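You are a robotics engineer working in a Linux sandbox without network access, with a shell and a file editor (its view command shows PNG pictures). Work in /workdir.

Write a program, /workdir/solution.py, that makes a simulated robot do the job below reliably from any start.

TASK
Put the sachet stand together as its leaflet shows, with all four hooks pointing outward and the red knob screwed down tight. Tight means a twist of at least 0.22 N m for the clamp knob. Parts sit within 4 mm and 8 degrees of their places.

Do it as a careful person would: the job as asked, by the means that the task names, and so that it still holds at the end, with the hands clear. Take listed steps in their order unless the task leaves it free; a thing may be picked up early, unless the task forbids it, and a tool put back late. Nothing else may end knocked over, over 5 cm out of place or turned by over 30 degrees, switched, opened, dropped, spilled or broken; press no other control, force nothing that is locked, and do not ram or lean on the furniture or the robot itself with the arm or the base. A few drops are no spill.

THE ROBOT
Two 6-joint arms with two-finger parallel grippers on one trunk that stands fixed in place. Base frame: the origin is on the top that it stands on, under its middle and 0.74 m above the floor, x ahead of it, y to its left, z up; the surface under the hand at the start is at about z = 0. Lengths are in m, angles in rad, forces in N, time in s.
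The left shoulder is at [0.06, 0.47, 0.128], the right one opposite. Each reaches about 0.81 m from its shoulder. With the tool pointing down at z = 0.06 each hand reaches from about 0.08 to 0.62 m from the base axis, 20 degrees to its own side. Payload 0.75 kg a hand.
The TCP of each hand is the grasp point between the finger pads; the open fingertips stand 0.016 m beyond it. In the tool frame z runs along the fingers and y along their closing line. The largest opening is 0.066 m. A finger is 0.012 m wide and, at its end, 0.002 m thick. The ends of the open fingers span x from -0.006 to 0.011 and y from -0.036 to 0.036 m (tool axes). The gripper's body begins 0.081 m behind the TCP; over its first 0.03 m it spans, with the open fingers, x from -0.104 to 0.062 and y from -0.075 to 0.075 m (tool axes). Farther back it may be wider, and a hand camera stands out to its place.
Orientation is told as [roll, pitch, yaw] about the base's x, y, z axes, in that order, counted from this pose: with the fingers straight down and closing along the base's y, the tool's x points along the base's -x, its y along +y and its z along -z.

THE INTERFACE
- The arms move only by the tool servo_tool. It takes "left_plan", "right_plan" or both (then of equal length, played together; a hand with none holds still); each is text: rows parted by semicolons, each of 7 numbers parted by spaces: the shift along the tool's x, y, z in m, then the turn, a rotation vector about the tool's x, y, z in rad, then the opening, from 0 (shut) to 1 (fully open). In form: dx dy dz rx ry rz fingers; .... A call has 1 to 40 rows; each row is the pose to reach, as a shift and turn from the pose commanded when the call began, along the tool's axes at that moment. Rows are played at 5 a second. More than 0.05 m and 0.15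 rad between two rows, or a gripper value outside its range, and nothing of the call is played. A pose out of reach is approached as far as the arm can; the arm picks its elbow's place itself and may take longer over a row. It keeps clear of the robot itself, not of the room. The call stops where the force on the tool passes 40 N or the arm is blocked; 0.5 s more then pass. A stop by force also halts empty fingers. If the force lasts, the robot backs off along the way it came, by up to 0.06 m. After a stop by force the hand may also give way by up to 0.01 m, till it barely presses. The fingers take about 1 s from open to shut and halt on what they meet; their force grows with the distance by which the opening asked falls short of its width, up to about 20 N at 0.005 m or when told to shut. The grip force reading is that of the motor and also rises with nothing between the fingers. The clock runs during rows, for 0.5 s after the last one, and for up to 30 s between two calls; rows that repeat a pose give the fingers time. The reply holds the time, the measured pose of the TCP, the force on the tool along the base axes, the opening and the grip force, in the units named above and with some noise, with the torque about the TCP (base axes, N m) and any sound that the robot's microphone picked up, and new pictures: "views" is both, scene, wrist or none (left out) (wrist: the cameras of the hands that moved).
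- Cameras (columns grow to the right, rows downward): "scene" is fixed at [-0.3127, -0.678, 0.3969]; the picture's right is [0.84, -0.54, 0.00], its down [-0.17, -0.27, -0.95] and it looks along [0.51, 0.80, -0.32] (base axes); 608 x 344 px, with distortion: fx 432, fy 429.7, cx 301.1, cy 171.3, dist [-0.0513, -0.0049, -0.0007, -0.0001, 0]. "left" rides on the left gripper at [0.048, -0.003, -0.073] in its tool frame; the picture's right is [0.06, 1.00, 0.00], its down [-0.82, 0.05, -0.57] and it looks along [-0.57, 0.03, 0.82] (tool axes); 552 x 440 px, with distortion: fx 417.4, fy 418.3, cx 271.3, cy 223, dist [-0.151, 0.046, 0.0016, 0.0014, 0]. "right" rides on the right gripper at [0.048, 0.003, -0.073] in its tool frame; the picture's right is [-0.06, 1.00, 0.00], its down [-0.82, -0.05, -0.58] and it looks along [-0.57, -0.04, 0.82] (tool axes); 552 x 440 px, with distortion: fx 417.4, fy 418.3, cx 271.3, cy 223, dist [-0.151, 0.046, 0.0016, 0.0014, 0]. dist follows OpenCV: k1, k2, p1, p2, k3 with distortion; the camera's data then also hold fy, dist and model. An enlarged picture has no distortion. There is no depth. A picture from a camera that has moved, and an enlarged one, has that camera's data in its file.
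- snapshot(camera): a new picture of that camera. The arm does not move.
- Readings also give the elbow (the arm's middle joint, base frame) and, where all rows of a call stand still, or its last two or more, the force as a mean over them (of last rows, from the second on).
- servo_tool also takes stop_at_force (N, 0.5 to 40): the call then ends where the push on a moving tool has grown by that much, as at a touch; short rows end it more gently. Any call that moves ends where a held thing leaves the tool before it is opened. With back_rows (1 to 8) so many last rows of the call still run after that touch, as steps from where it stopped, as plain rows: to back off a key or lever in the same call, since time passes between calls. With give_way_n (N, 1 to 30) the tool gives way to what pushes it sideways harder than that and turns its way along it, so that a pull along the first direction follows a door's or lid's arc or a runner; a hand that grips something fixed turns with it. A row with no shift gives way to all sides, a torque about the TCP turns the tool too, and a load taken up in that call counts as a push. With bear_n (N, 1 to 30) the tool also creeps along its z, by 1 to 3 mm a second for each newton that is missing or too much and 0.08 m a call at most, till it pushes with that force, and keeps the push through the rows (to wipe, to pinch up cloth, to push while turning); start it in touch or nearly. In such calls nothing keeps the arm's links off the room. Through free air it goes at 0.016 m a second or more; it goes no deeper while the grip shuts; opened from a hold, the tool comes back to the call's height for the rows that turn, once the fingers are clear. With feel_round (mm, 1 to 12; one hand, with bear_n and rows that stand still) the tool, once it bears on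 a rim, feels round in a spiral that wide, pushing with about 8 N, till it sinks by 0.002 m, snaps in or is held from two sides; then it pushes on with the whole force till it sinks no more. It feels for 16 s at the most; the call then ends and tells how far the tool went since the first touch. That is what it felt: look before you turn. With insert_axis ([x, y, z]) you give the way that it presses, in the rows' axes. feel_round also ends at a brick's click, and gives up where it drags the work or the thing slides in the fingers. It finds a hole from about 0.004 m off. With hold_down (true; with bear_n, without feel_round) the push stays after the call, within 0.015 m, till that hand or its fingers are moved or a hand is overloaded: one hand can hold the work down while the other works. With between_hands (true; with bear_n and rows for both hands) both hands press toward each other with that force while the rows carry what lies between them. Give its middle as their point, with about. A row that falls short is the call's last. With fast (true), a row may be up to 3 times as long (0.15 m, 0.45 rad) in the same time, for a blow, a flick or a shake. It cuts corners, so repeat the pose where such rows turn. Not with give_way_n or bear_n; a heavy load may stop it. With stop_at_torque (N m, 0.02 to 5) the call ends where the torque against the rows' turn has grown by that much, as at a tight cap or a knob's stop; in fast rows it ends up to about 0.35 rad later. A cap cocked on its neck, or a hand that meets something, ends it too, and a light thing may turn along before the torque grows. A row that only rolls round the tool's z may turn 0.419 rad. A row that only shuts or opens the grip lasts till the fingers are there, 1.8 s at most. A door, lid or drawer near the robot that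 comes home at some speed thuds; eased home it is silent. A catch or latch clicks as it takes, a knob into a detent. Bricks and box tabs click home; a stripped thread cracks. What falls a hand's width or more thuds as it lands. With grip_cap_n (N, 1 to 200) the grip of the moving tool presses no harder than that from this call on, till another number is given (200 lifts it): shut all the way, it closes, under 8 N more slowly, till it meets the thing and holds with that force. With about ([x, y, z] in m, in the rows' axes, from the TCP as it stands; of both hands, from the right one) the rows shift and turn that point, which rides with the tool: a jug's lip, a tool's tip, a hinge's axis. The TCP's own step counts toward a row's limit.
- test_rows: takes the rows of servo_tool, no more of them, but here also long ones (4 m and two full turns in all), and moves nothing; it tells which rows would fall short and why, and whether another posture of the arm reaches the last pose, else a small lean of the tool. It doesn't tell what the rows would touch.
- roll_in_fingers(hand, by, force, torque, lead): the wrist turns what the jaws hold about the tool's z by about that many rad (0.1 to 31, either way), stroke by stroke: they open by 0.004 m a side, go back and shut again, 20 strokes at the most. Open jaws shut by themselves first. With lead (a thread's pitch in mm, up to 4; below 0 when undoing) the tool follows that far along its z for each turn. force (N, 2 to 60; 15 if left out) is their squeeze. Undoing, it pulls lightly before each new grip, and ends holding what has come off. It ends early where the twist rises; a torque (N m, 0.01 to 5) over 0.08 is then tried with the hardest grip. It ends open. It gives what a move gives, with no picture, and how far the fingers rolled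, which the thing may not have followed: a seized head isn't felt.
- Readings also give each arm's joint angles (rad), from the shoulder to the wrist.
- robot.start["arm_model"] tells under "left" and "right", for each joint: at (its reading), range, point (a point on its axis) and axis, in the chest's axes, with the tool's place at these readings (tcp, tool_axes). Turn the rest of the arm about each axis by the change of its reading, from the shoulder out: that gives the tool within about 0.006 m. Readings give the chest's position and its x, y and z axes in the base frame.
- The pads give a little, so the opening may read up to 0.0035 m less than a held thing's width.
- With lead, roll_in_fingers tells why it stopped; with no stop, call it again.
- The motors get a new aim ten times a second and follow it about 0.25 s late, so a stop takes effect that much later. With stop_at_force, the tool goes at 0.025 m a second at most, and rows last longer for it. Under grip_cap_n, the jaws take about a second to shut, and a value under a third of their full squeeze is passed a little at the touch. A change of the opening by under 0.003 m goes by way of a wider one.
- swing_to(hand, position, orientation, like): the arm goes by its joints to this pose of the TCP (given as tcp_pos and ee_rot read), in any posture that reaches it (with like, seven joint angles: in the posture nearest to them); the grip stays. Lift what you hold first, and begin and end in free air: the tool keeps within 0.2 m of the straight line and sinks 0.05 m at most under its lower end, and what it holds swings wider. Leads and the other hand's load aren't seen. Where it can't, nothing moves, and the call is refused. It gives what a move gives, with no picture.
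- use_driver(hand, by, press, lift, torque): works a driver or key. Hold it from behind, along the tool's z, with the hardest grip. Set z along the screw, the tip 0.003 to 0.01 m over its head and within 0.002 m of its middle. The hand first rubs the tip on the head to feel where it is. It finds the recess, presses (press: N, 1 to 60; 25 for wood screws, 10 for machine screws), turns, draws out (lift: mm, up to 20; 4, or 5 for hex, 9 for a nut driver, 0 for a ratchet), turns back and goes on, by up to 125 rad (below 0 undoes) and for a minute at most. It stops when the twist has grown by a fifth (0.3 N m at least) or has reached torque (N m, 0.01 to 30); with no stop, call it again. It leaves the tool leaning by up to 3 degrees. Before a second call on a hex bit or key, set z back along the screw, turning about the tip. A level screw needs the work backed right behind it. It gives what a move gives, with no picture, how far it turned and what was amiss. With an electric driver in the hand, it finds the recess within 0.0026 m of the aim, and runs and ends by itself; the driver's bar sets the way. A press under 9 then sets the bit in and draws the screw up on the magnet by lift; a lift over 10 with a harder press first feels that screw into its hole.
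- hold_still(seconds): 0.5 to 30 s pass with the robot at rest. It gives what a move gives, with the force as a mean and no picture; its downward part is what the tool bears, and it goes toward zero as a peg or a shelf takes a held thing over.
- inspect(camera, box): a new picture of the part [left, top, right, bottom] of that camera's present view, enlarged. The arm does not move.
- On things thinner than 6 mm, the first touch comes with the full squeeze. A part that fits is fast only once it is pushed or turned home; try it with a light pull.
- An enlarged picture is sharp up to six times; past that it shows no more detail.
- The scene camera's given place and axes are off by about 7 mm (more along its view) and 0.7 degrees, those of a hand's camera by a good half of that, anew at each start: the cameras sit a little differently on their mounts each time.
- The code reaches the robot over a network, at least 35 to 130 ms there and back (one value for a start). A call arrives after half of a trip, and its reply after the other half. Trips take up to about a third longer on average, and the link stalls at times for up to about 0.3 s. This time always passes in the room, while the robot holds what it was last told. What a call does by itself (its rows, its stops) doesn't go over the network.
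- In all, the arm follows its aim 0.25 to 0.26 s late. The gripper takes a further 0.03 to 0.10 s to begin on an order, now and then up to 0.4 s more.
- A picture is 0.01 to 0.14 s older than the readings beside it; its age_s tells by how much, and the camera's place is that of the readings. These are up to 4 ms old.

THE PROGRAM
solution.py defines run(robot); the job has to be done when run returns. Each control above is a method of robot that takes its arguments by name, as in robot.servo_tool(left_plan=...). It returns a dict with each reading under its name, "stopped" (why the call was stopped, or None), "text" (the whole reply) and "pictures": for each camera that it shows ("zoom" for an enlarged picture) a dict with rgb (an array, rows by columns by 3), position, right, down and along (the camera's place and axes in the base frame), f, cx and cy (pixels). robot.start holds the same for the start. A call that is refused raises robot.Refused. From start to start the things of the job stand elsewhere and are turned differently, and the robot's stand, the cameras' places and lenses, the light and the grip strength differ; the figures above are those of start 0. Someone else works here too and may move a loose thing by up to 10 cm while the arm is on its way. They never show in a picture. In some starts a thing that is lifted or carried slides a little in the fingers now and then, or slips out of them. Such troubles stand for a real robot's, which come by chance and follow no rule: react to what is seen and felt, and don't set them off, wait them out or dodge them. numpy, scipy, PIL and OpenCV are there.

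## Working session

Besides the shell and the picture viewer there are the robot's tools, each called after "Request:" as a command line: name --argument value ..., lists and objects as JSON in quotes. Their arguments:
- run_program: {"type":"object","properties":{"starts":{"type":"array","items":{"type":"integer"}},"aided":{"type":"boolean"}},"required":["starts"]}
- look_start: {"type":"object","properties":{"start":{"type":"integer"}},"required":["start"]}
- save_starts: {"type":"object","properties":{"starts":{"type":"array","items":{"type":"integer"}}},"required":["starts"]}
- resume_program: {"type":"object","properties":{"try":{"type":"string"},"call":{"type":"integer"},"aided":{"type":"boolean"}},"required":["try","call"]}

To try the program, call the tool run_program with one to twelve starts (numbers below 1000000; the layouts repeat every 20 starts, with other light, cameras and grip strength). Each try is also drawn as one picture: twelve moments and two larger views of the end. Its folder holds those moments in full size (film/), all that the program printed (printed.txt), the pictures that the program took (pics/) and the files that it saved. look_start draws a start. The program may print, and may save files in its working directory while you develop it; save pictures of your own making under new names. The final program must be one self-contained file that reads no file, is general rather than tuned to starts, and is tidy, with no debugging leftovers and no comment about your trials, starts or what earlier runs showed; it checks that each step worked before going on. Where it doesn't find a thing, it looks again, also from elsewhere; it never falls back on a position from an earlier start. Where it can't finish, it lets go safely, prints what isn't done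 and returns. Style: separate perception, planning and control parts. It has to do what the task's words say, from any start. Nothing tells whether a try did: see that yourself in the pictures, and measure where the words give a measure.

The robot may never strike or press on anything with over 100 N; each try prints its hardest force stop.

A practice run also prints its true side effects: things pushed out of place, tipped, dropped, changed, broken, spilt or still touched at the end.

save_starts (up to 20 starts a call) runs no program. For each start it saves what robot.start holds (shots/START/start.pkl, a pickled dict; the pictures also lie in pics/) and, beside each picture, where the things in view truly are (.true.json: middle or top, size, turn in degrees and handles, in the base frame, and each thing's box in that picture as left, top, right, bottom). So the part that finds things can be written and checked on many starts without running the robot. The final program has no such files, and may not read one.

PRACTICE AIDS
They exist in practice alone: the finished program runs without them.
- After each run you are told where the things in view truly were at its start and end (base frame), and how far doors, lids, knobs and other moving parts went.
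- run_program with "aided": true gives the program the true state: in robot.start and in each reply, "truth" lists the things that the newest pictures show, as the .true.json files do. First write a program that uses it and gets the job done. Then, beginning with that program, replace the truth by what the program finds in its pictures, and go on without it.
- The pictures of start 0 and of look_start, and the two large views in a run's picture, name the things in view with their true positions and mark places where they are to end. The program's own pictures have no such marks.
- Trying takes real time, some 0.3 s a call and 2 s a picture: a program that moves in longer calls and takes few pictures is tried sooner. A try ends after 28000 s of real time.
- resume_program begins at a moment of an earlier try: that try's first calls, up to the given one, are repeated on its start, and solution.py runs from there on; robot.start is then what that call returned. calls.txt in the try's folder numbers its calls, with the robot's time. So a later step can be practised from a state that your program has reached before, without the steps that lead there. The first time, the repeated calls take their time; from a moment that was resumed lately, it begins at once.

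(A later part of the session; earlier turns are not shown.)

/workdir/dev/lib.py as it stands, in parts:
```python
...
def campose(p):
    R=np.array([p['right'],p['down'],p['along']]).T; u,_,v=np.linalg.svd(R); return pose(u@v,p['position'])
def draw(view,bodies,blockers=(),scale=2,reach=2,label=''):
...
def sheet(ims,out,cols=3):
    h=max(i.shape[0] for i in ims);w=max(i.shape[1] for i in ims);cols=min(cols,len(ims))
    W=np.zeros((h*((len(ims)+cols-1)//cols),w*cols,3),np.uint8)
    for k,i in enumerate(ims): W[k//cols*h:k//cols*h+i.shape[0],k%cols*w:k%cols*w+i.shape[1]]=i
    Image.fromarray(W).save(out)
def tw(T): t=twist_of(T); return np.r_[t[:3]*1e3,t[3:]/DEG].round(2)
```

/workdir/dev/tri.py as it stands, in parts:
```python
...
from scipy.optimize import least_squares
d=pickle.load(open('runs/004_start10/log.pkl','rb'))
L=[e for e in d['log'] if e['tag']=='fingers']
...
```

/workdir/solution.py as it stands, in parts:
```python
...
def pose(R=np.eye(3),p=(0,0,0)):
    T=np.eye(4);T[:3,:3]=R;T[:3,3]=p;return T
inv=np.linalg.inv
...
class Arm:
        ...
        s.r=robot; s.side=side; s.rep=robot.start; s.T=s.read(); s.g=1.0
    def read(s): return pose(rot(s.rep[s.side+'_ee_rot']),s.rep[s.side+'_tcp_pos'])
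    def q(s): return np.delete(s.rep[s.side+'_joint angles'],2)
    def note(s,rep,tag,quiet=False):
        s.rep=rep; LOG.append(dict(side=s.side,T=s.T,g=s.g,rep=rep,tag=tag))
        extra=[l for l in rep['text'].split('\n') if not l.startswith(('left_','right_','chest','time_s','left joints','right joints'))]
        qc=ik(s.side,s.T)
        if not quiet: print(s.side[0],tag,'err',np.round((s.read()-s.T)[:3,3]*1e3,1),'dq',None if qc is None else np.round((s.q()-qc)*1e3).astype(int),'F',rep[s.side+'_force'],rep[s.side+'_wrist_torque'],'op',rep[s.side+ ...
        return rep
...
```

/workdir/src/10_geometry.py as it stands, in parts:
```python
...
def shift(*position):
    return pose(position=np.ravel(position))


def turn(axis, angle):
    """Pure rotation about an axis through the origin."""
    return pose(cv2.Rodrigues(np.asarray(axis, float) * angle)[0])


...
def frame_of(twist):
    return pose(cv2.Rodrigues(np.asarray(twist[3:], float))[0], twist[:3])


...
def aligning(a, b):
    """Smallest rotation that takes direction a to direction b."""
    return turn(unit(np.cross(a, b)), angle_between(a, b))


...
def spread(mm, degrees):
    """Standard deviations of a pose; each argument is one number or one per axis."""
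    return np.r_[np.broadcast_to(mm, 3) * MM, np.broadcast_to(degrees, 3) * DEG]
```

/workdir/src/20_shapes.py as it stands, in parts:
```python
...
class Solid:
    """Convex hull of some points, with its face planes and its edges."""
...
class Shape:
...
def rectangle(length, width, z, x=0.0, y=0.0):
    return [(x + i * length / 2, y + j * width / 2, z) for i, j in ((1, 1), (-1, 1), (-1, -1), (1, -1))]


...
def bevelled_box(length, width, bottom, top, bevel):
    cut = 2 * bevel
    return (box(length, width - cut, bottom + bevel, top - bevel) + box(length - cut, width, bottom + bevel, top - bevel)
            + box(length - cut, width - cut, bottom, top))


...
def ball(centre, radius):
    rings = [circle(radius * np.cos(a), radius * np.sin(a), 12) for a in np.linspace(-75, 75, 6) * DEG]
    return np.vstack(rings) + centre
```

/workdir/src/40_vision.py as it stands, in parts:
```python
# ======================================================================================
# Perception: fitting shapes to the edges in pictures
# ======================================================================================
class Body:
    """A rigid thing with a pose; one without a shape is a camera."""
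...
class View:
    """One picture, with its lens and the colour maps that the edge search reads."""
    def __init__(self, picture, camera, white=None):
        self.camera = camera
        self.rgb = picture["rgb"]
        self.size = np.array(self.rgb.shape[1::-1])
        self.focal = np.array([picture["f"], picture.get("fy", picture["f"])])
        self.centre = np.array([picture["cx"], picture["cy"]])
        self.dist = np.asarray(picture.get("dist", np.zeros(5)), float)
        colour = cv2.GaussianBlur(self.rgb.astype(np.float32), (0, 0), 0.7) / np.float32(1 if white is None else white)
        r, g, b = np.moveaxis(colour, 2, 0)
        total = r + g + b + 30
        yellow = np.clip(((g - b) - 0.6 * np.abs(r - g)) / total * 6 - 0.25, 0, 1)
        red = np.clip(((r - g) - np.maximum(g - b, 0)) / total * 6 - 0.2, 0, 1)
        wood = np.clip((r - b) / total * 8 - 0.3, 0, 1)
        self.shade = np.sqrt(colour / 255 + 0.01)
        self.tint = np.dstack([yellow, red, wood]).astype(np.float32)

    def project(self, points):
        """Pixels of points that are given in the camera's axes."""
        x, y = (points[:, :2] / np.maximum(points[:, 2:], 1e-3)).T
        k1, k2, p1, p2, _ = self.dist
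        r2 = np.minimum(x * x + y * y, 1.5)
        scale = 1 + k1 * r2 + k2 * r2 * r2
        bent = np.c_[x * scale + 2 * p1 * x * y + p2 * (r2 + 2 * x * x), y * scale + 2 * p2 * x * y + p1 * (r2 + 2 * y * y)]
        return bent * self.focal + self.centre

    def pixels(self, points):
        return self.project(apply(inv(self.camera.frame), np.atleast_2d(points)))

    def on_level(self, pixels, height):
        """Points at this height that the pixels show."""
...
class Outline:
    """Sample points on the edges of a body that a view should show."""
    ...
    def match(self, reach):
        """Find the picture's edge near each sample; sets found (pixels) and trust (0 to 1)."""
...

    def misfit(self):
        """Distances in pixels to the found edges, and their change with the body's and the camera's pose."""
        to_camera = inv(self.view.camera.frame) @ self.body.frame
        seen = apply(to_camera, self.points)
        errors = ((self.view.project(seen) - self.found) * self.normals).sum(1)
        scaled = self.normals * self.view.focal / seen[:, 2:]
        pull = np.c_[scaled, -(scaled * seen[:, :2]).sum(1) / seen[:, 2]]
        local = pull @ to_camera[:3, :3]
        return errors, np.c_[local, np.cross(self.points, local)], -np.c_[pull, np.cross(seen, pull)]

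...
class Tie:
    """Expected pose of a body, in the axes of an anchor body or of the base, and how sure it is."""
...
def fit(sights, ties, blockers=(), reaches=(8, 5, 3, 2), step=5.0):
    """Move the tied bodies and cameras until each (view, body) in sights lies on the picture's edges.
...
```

View /workdir/tmp/a.png

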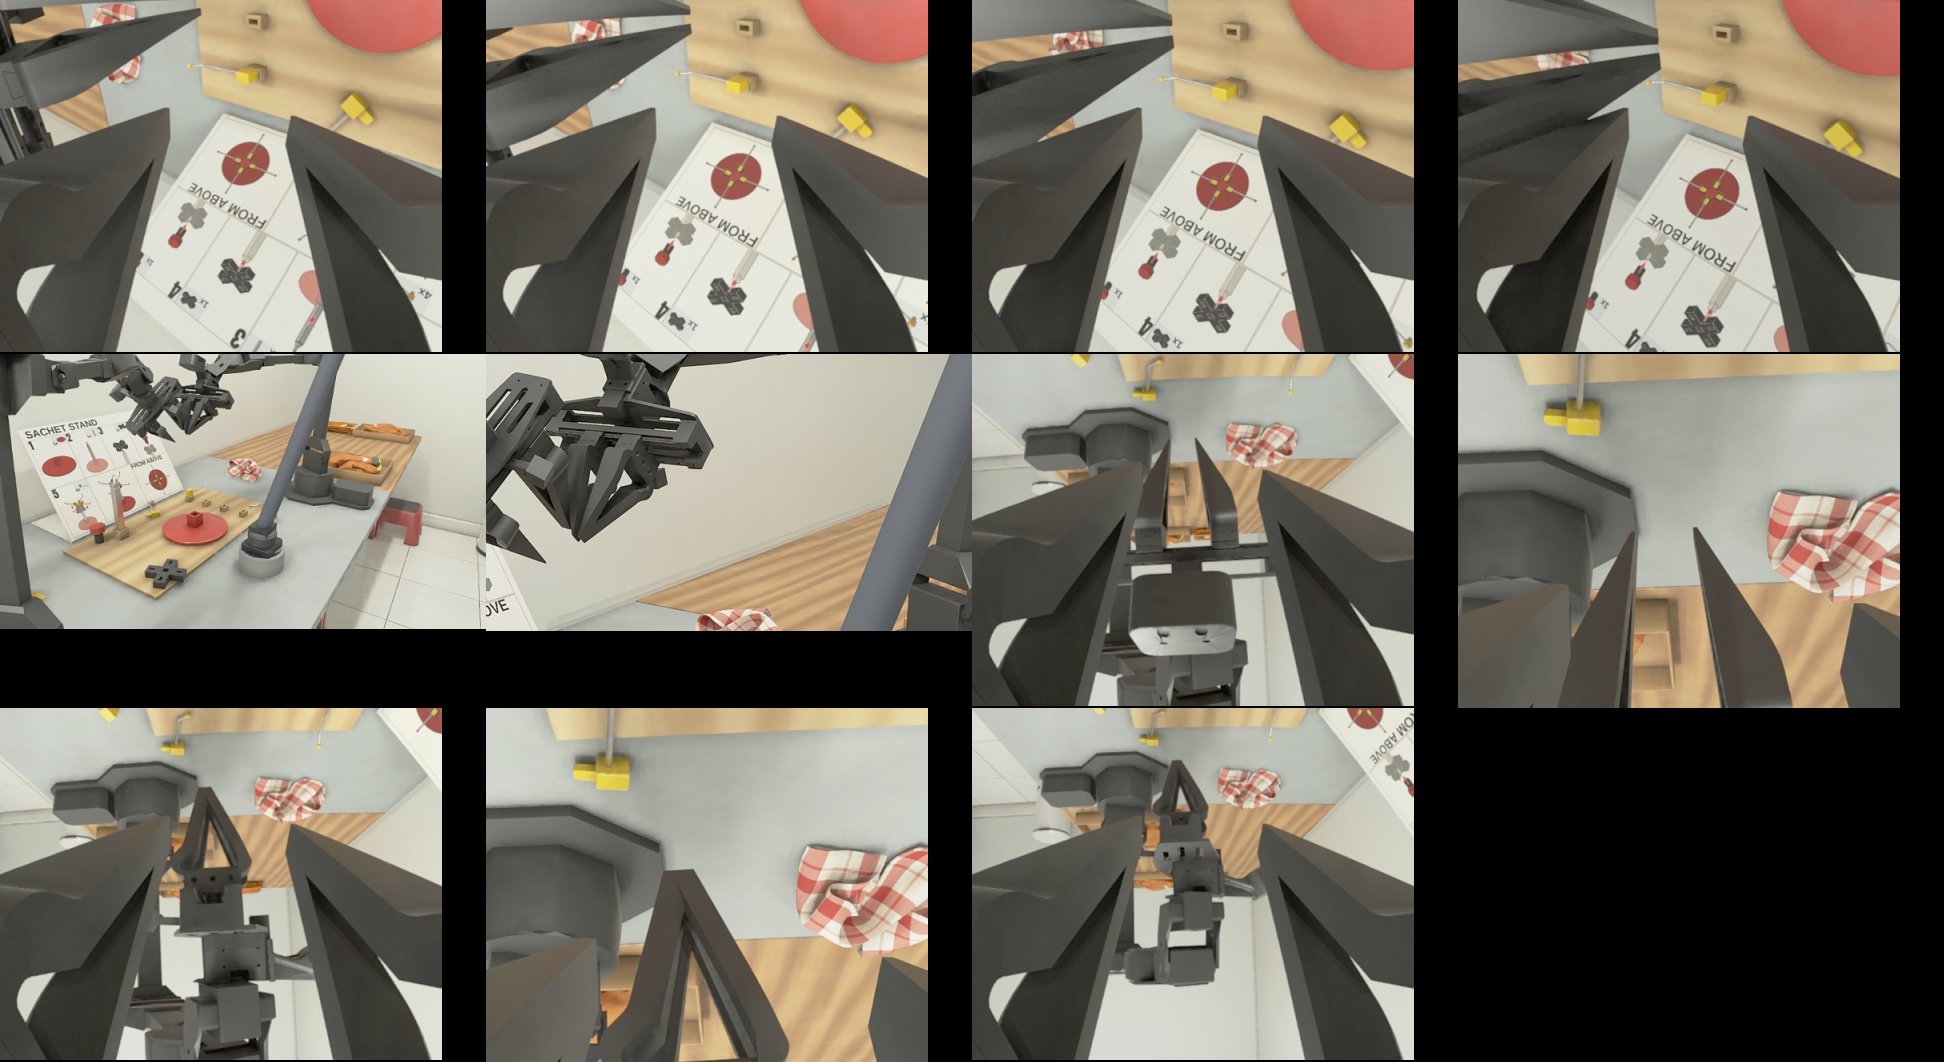

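```bash
cd /workdir
python3 - <<'EOF'
s=open('/workdir/src/40_vision.py').read()
s=s.replace('''        self.tint = np.dstack([yellow, red, wood]).astype(np.float32)
''','''        self.tint = np.dstack([yellow, red, wood]).astype(np.float32)
        self.fields = {}

    def edge_fields(self, coarse):
        """Smoothed edge directions on a grid that is coarse pixels wide: two maps for each paint."""
        if coarse not in self.fields:
            gx, gy = (cv2.Sobel(self.shade, -1, i, 1 - i, scale=0.25) for i in (1, 0))
            power = (gx * gx + gy * gy).sum(2) + 0.025 ** 2
            maps = [(gx * gx - gy * gy).sum(2) / power, 2 * (gx * gy).sum(2) / power]
            for tint in np.moveaxis(self.tint, 2, 0):
                gx, gy = (cv2.Sobel(tint, -1, i, 1 - i, scale=-0.25) for i in (1, 0))
                maps += [g / np.sqrt(gx * gx + gy * gy + 0.15 ** 2) for g in (gx, gy)]
            self.fields[coarse] = np.array([cv2.GaussianBlur(m, (0, 0), 0.6 * coarse)[::coarse, ::coarse] for m in maps])
        return self.fields[coarse]
''')
s=s.replace('''    def misfit(self):
        """Distances in pixels''','''    def best_shift(self, reach, coarse=2):
        """The shift in pixels that lays the outline best on the picture's edges, and its score."""
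        if len(self.pixels) < 8:
            return np.zeros(2), 0.0
        cells = int(np.ceil(reach / coarse))
        fields = np.pad(self.view.edge_fields(coarse), ((0, 0), (cells, cells + 1), (cells, cells + 1)))
        windows = np.lib.stride_tricks.sliding_window_view(fields, (2 * cells + 1,) * 2, (1, 2))
        total = np.zeros((2 * cells + 1,) * 2, np.float32)
        for (u, v), (x, y), paint in zip(np.rint(self.pixels / coarse).astype(int), self.normals.tolist(), self.paint):
            if paint in (YELLOW, RED, WOOD):
                total += 1.5 * x * windows[2 * paint, v, u] + 1.5 * y * windows[2 * paint + 1, v, u]
            else:
                total += (x * x - y * y) * windows[0, v, u] + 2 * x * y * windows[1, v, u]
        offsets = np.arange(-cells, cells + 1)
        total *= 1 - 0.08 * (offsets ** 2 + offsets[:, None] ** 2) / cells ** 2
        row, column = np.unravel_index(total.argmax(), total.shape)
        return offsets[[column, row]] * float(coarse), float(total.max()) / (len(self.pixels) + 10)

    def misfit(self):
        """Distances in pixels''')
open('/workdir/src/40_vision.py','w').write(s)
EOF
cat > dev/cal.py <<'EOF'
exec(open('/workdir/dev/lib.py').read())
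from scipy.optimize import least_squares
def readpose(r,side): return pose(Rotation.from_euler('xyz',r[side+'_ee_rot']).as_matrix()@DOWN,r[side+'_tcp_pos'])
def finger_shape(op):
    S=[]
    for s in(-1,1):
        P=[(x,s*(y+op/2),z) for x,y,z in [(6.5,0,21.7),(-3.1,0,21.7),(6.5,2,21.7),(-3.1,2,21.7),(27,4.6,-35),(27,4.6,-48),(27,22,-35),(27,22,-48),(-24,4.6,-35),(-24,22,-35),(-16,5,-75),(18,5,-75),(18,22,-75),(-16,22,-75)]]
        S.append(Solid(P))
    return Shape(S)
def loadviews(run,tags,idx=None):
    d=pickle.load(open(run+'/log.pkl','rb')); out=[]; last=None
    for e in d['log']:
        r=e['rep']
        if e['side']+'_tcp_pos' in r: last=r
        if not r.get('pictures'): continue
        if tags and e['tag'].replace('_z','') not in tags: continue
        z='zoom' in r['pictures']
        p=r['pictures']['zoom' if z else e['side']]
        v=View(p,Body(None,campose(p))); v.tag=e['tag']; v.side=e['side']; v.read=readpose(last,e['side']); v.op=last[e['side']+'_opening']*1e3; v.rep=last; v.zoom=z; v.cam0=campose(p)
        v.mount=inv(v.read)@v.cam0
        out.append(v)
    return out
def fingers_of(v,margin=.003): return Body(finger_shape(v.op),v.camera.frame@inv(v.mount),margin=margin)
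def aim(v,bodies,reach,coarse=3,rolls=(-3,0,3),depths=(0,)):
    best=None; C=v.camera.frame
    for a in rolls:
      for dz in depths:
        v.camera.frame=C@turn(Z,a*DEG)@shift(0,0,dz)
        os_=[Outline(v,b,[fingers_of(v)]+bodies,6) for b in bodies]; o=os_[0]
        for k in('pixels','normals','paint'): setattr(o,k,np.concatenate([getattr(x,k) for x in os_]))
        s,sc=o.best_shift(reach,coarse)
        if best is None or sc>best[0]:
            m=(o.pixels.mean(0)-v.centre)/v.focal if len(o.pixels) else np.zeros(2)
            best=(sc,v.camera.frame@aligning(np.r_[m+s/v.focal,1],np.r_[m,1]))
    v.camera.frame=best[1]; return best[0]
def calibrate(build,P,free,views,frames,reaches=(5,3,2,2),extra=(),verbose=True):
    """views[i] sees shape at frames[i]; each camera pose free"""
    P=dict(P)
    for reach in reaches:
        S=build(**P); O=[]
        for v,F in zip(views,frames):
            O.append(Outline(v,Body(S,F),[fingers_of(v),*extra],4).match(reach))
        J=[];r=[];w=[];n=len(free);m=len(views)
        dS=[build(**{**P,k:P[k]+.01}).points-S.points for k in free]
        x=np.zeros(n+6*m)
        for i,o in enumerate(O):
            if len(o.pixels)==0: continue
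            e,Jb,Jc=o.misfit(); j=np.zeros((len(e),n+6*m)); j[:,n+6*i:n+6*i+6]=Jc
            for k in range(n):
                dp=(dS[k][S.tail[o.edge]]*(1-o.share)+dS[k][S.head[o.edge]]*o.share)/.01
                j[:,k]=(Jb[:,:3]*dp).sum(1)
            J.append(j);r.append(e);w.append(o.trust)
        J=np.vstack(J);r=np.concatenate(r);w0=np.concatenate(w)
        for it in range(6):
            e=r+J@x; w=w0/(1+(e/(.35*reach))**2)**2
            H=J.T@(J*w[:,None])+np.diag(np.r_[np.full(n,.3),np.tile(1/spread(5,3)**2,m)])
            x=-np.linalg.solve(H,J.T@(w*r))
        for k,f in enumerate(free): P[f]+=x[k]
        for i,v in enumerate(views): v.camera.frame=v.camera.frame@frame_of(x[n+6*i:n+6*i+6])
    sd=np.sqrt(np.diag(np.linalg.inv(H)))
    if verbose: print({f:'%.2f+-%.2f'%(P[f],sd[k]) for k,f in enumerate(free)},'rms %.2f'%np.sqrt((w*e*e).sum()/w.sum()))
    return P
EOF
cat > dev/cal_hub.py <<'EOF'
exec(open('/workdir/dev/cal.py').read())
def hub(L=82,W=22,L2=82,W2=22,H=16,c=10.6,sl=12.6,sw=5.6,r=29,r2=29):
    rims=[Rim(rectangle(c,c,H))]+[Rim(rectangle(sl,sw,H,x=s*r)) for s in(-1,1)]+[Rim(rectangle(sw,sl,H,y=s*r2)) for s in(-1,1)]
    return Shape([Solid(box(L,W,0,H)),Solid(box(W2,L2,0,H))],rims)
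P=dict(L=82,W=22,L2=82,W2=22,H=16,c=10.6,sl=12.6,sw=5.6,r=29,r2=29)
V=loadviews('runs/004_start10',['hub'])
F=shift(.22,.195,.009)@turn(Z,81*DEG); b=Body(hub(**P),F)
for i,v in enumerate(V):
    if v.zoom: v.camera.frame=V[i-1].camera.frame
    else: sc=aim(v,[b],60,depths=(-.01,0,.01))
    s=fit([(v,b)],[Tie(v.camera,spread(6,4))],[fingers_of(v)],(10,8,5,3))
    print(v.tag,round(sc,2),s,tw(inv(v.cam0)@v.camera.frame))
P=calibrate(hub,P,[k for k in P if k!='L'],V,[F]*len(V))
b=Body(hub(**P),F)
for v in V: print(tw(inv(v.cam0)@v.camera.frame))
sheet([draw(v,[b],[fingers_of(v)],1) for v in V[1::2]],'tmp/a.png',2)
EOF
python3 dev/cal_hub.py
```

```text
hub 0.43 [0.5610927939414978] [-4.05 -1.79 -1.41 -0.88 -1.66  0.22]
hub_z 0.43 [0.5294777750968933] [-10.53  -4.9   -1.63  -1.89   0.53   0.61]
hub 0.48 [0.5691041350364685] [ 0.48 -3.53 -7.42  1.95 -0.79 -0.31]
hub_z 0.48 [0.5460088849067688] [ 2.14 -5.55 -5.88  1.39 -1.6  -0.41]
hub 0.45 [0.5456901788711548] [ 2.25 -1.96 -5.85  2.21  1.29  1.31]
hub_z 0.45 [0.5055758357048035] [ 0.72 -7.75 -5.85  0.16  1.89  1.82]
hub 0.49 [0.6598804593086243] [ 3.   -3.08 -1.35  0.59  2.18  2.1 ]
hub_z 0.49 [0.5655873417854309] [ 3.86 -1.37 -1.08  1.2   1.86  1.98]
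{'W': '23.09+-0.02', 'L2': '82.19+-0.05', 'W2': '23.68+-0.02', 'H': '16.16+-0.05', 'c': '11.95+-0.03', 'sl': '12.93+-0.03', 'sw': '5.90+-0.02', 'r': '28.99+-0.02', 'r2': '29.14+-0.03'} rms 0.31
[-5.16  0.89 -1.16  0.02 -1.3   0.52]
[-7.14  1.75 -0.72  0.42 -0.77  0.87]
[ 0.53 -1.71 -8.08  2.59 -0.8  -0.13]
[ 0.71 -3.22 -7.78  2.12 -0.89 -0.2 ]
[ 6.19 -0.71 -6.08  2.61 -0.03  0.86]
[-1.11 -0.15 -5.34  2.94  2.57  1.61]
[ 5.17 -0.66 -3.88  1.42  1.49  1.8 ]
[ 4.84 -0.96 -3.79  1.36  1.57  1.81]
```

View /workdir/tmp/a.png

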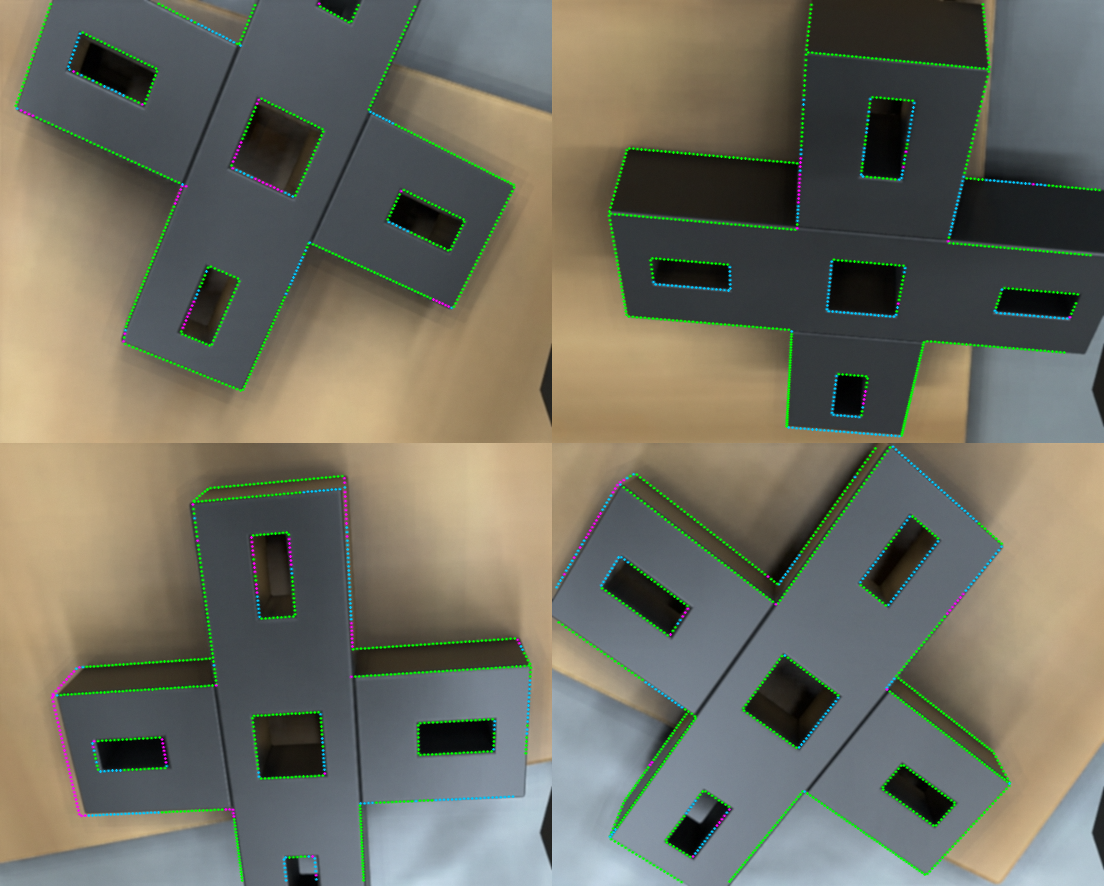

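```bash
cd /workdir; sed -i 's/^P=dict.*/P=dict(L=82,W=24,L2=82,W2=24,H=16,c=11.8,sl=12.9,sw=5.8,r=29,r2=29)/; s/^P=calibrate(hub.*/for k in range(2): P=calibrate(hub,P,[k for k in P if k!="L"],V,[F]*len(V),(6,4,3,2,2))/' dev/cal_hub.py; python3 dev/cal_hub.py | tail -10
cat > dev/cal_hook.py <<'EOF'
exec(open('/workdir/dev/cal.py').read())
def hook(bl=18,bw=14,bh=22,bev=.8,tl=12,tw_=5,th=15,tap=4,tx=2,ty=1.2,rz=9,rr=1.75,bx=78,bz=9,ex=91,ez=19,br=3.3):
    return Shape([Solid(bevelled_box(bl,bw,0,bh,bev),YELLOW),
      Solid(box(tl,tw_,-th+tap,0)+rectangle(tl-2*tx,tw_-2*ty,-th),YELLOW),
      Solid(rod((8,0,rz),(bx,0,bz),rr),METAL),Solid(rod((bx,0,bz),(ex,0,ez),rr),METAL),Solid(ball((ex,0,ez),br),YELLOW)])
import inspect
P={k:v.default for k,v in inspect.signature(hook).parameters.items()}
def truthframe(c,yaw,roll): return shift(c)@turn(Z,yaw*DEG)@turn(X,roll*DEG)@shift(-.0425,0,-.0035)
V0=loadviews('runs/004_start10',['hookholder','hook'])
V=[];Fs=[]
import copy
for F,idx in((truthframe([.334,-.218,.029],-90,0),[0,2,4,8]),(truthframe([.271,-.259,.016],-111,90),[2,4,6,8,10])):
  for i in idx:
    v=copy.copy(V0[i]); v.camera=Body(None,v.cam0); best=None
    for G in([F] if F[2,2]>.5 else [F,truthframe([.271,-.259,.016],-111,-90)]):
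        v.camera.frame=v.cam0; b=Body(hook(**P),G); sc=aim(v,[b],50,depths=(-.01,0,.01))
        if best is None or sc>best[0]: best=(sc,v.camera.frame,b)
    sc,v.camera.frame,b=best
    s=fit([(v,b)],[Tie(v.camera,spread(6,3))],[fingers_of(v)],(12,10,8,5))
    print(v.tag,round(sc,2),s,tw(inv(v.cam0)@v.camera.frame))
    V.append(v);Fs.append(b.frame)
    z=copy.copy(V0[i+1]); z.camera=Body(None,v.camera.frame); V.append(z);Fs.append(b.frame)
for k in range(3): P=calibrate(hook,P,[k for k in P if k not in('bev','bh')],V,Fs,(10,8,6,4,3,2) if k==0 else (5,4,3,2))
sheet([draw(v,[Body(hook(**P),F)],[fingers_of(v)],1) for v,F in list(zip(V,Fs))[:18] ][::2],'tmp/b.png',3)
sheet([draw(v,[Body(hook(**P),F)],[fingers_of(v)],1) for v,F in list(zip(V,Fs))[:18] ][1::2],'tmp/a.png',3)
EOF
python3 dev/cal_hook.py
```

```text
{'W': '23.68+-0.02', 'L2': '81.59+-0.04', 'W2': '23.71+-0.02', 'H': '15.62+-0.04', 'c': '11.90+-0.03', 'sl': '12.89+-0.03', 'sw': '5.83+-0.02', 'r': '28.96+-0.03', 'r2': '28.91+-0.03'} rms 0.29
{'W': '23.68+-0.02', 'L2': '81.59+-0.04', 'W2': '23.71+-0.02', 'H': '15.62+-0.04', 'c': '11.90+-0.03', 'sl': '12.89+-0.03', 'sw': '5.83+-0.02', 'r': '28.96+-0.03', 'r2': '28.91+-0.02'} rms 0.29
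[-3.5  -1.79 -0.54 -0.83 -1.88  0.22]
[-4.92 -1.97 -0.38 -0.84 -1.45  0.3 ]
[ 0.01 -1.12 -7.94  2.85 -0.63 -0.05]
[ 0.17 -2.41 -7.6   2.5  -0.72 -0.11]
[ 5.14 -1.69 -5.48  2.38  0.39  1.02]
[ 5.8  -1.18 -5.09  2.64  0.14  0.96]
[ 5.8  -0.47 -3.47  1.62  1.2   1.72]
[ 4.88 -1.79 -3.5   1.21  1.48  1.76]
hookholder 0.57 [0.44936707615852356] [-0.6  -0.28  0.98 -2.31  1.1  -1.65]
hookholder 0.6 [0.5359857082366943] [ 0.43  0.49 -6.66  1.07  0.82 -3.16]
hookholder 0.56 [0.539249062538147] [-0.15 -0.65 -2.31  0.84  2.   -1.9 ]
hook 0.62 [0.5024886727333069] [-0.27  2.11 -8.12  1.27 -0.89 -2.78]
hookholder 0.65 [0.7288228869438171] [ 2.51 -0.35 -7.18  1.12 -0.57 -1.77]
hookholder 0.6 [0.6794871687889099] [-0.84 -0.87 -3.14  1.09  2.29  1.27]
hook 0.61 [0.5220588445663452] [-1.26  0.25 -8.91  1.47  1.45 -1.33]
hook 0.66 [0.5580493807792664] [-0.44  0.53 -5.07  0.65 -0.9  -2.44]
hook 0.63 [0.5243284106254578] [ 0.41  0.45 -1.55 -2.55  1.19 -2.76]
{'bl': '19.95+-0.10', 'bw': '13.65+-0.09', 'tl': '12.05+-0.11', 'tw_': '5.04+-0.14', 'th': '14.81+-0.11', 'tap': '3.01+-0.16', 'tx': '1.96+-0.11', 'ty': '1.31+-0.14', 'rz': '8.61+-0.05', 'rr': '0.97+-0.01', 'bx': '79.25+-0.27', 'bz': '9.04+-0.24', 'ex': '93.39+-0.32', 'ez': '22.76+-0.29', 'br': '3.67+-0.03'} rms 0.32
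{'bl': '19.86+-0.09', 'bw': '13.56+-0.08', 'tl': '11.91+-0.11', 'tw_': '5.27+-0.13', 'th': '15.11+-0.10', 'tap': '3.14+-0.17', 'tx': '1.77+-0.11', 'ty': '0.83+-0.14', 'rz': '8.37+-0.04', 'rr': '0.63+-0.01', 'bx': '80.15+-0.25', 'bz': '9.40+-0.24', 'ex': '93.15+-0.30', 'ez': '22.72+-0.29', 'br': '3.67+-0.03'} rms 0.29
{'bl': '19.79+-0.10', 'bw': '13.53+-0.08', 'tl': '11.81+-0.11', 'tw_': '5.23+-0.13', 'th': '15.02+-0.10', 'tap': '3.06+-0.16', 'tx': '1.82+-0.11', 'ty': '0.81+-0.14', 'rz': '8.40+-0.04', 'rr': '0.64+-0.01', 'bx': '79.82+-0.23', 'bz': '9.90+-0.22', 'ex': '92.70+-0.27', 'ez': '23.29+-0.28', 'br': '3.61+-0.03'} rms 0.29
```

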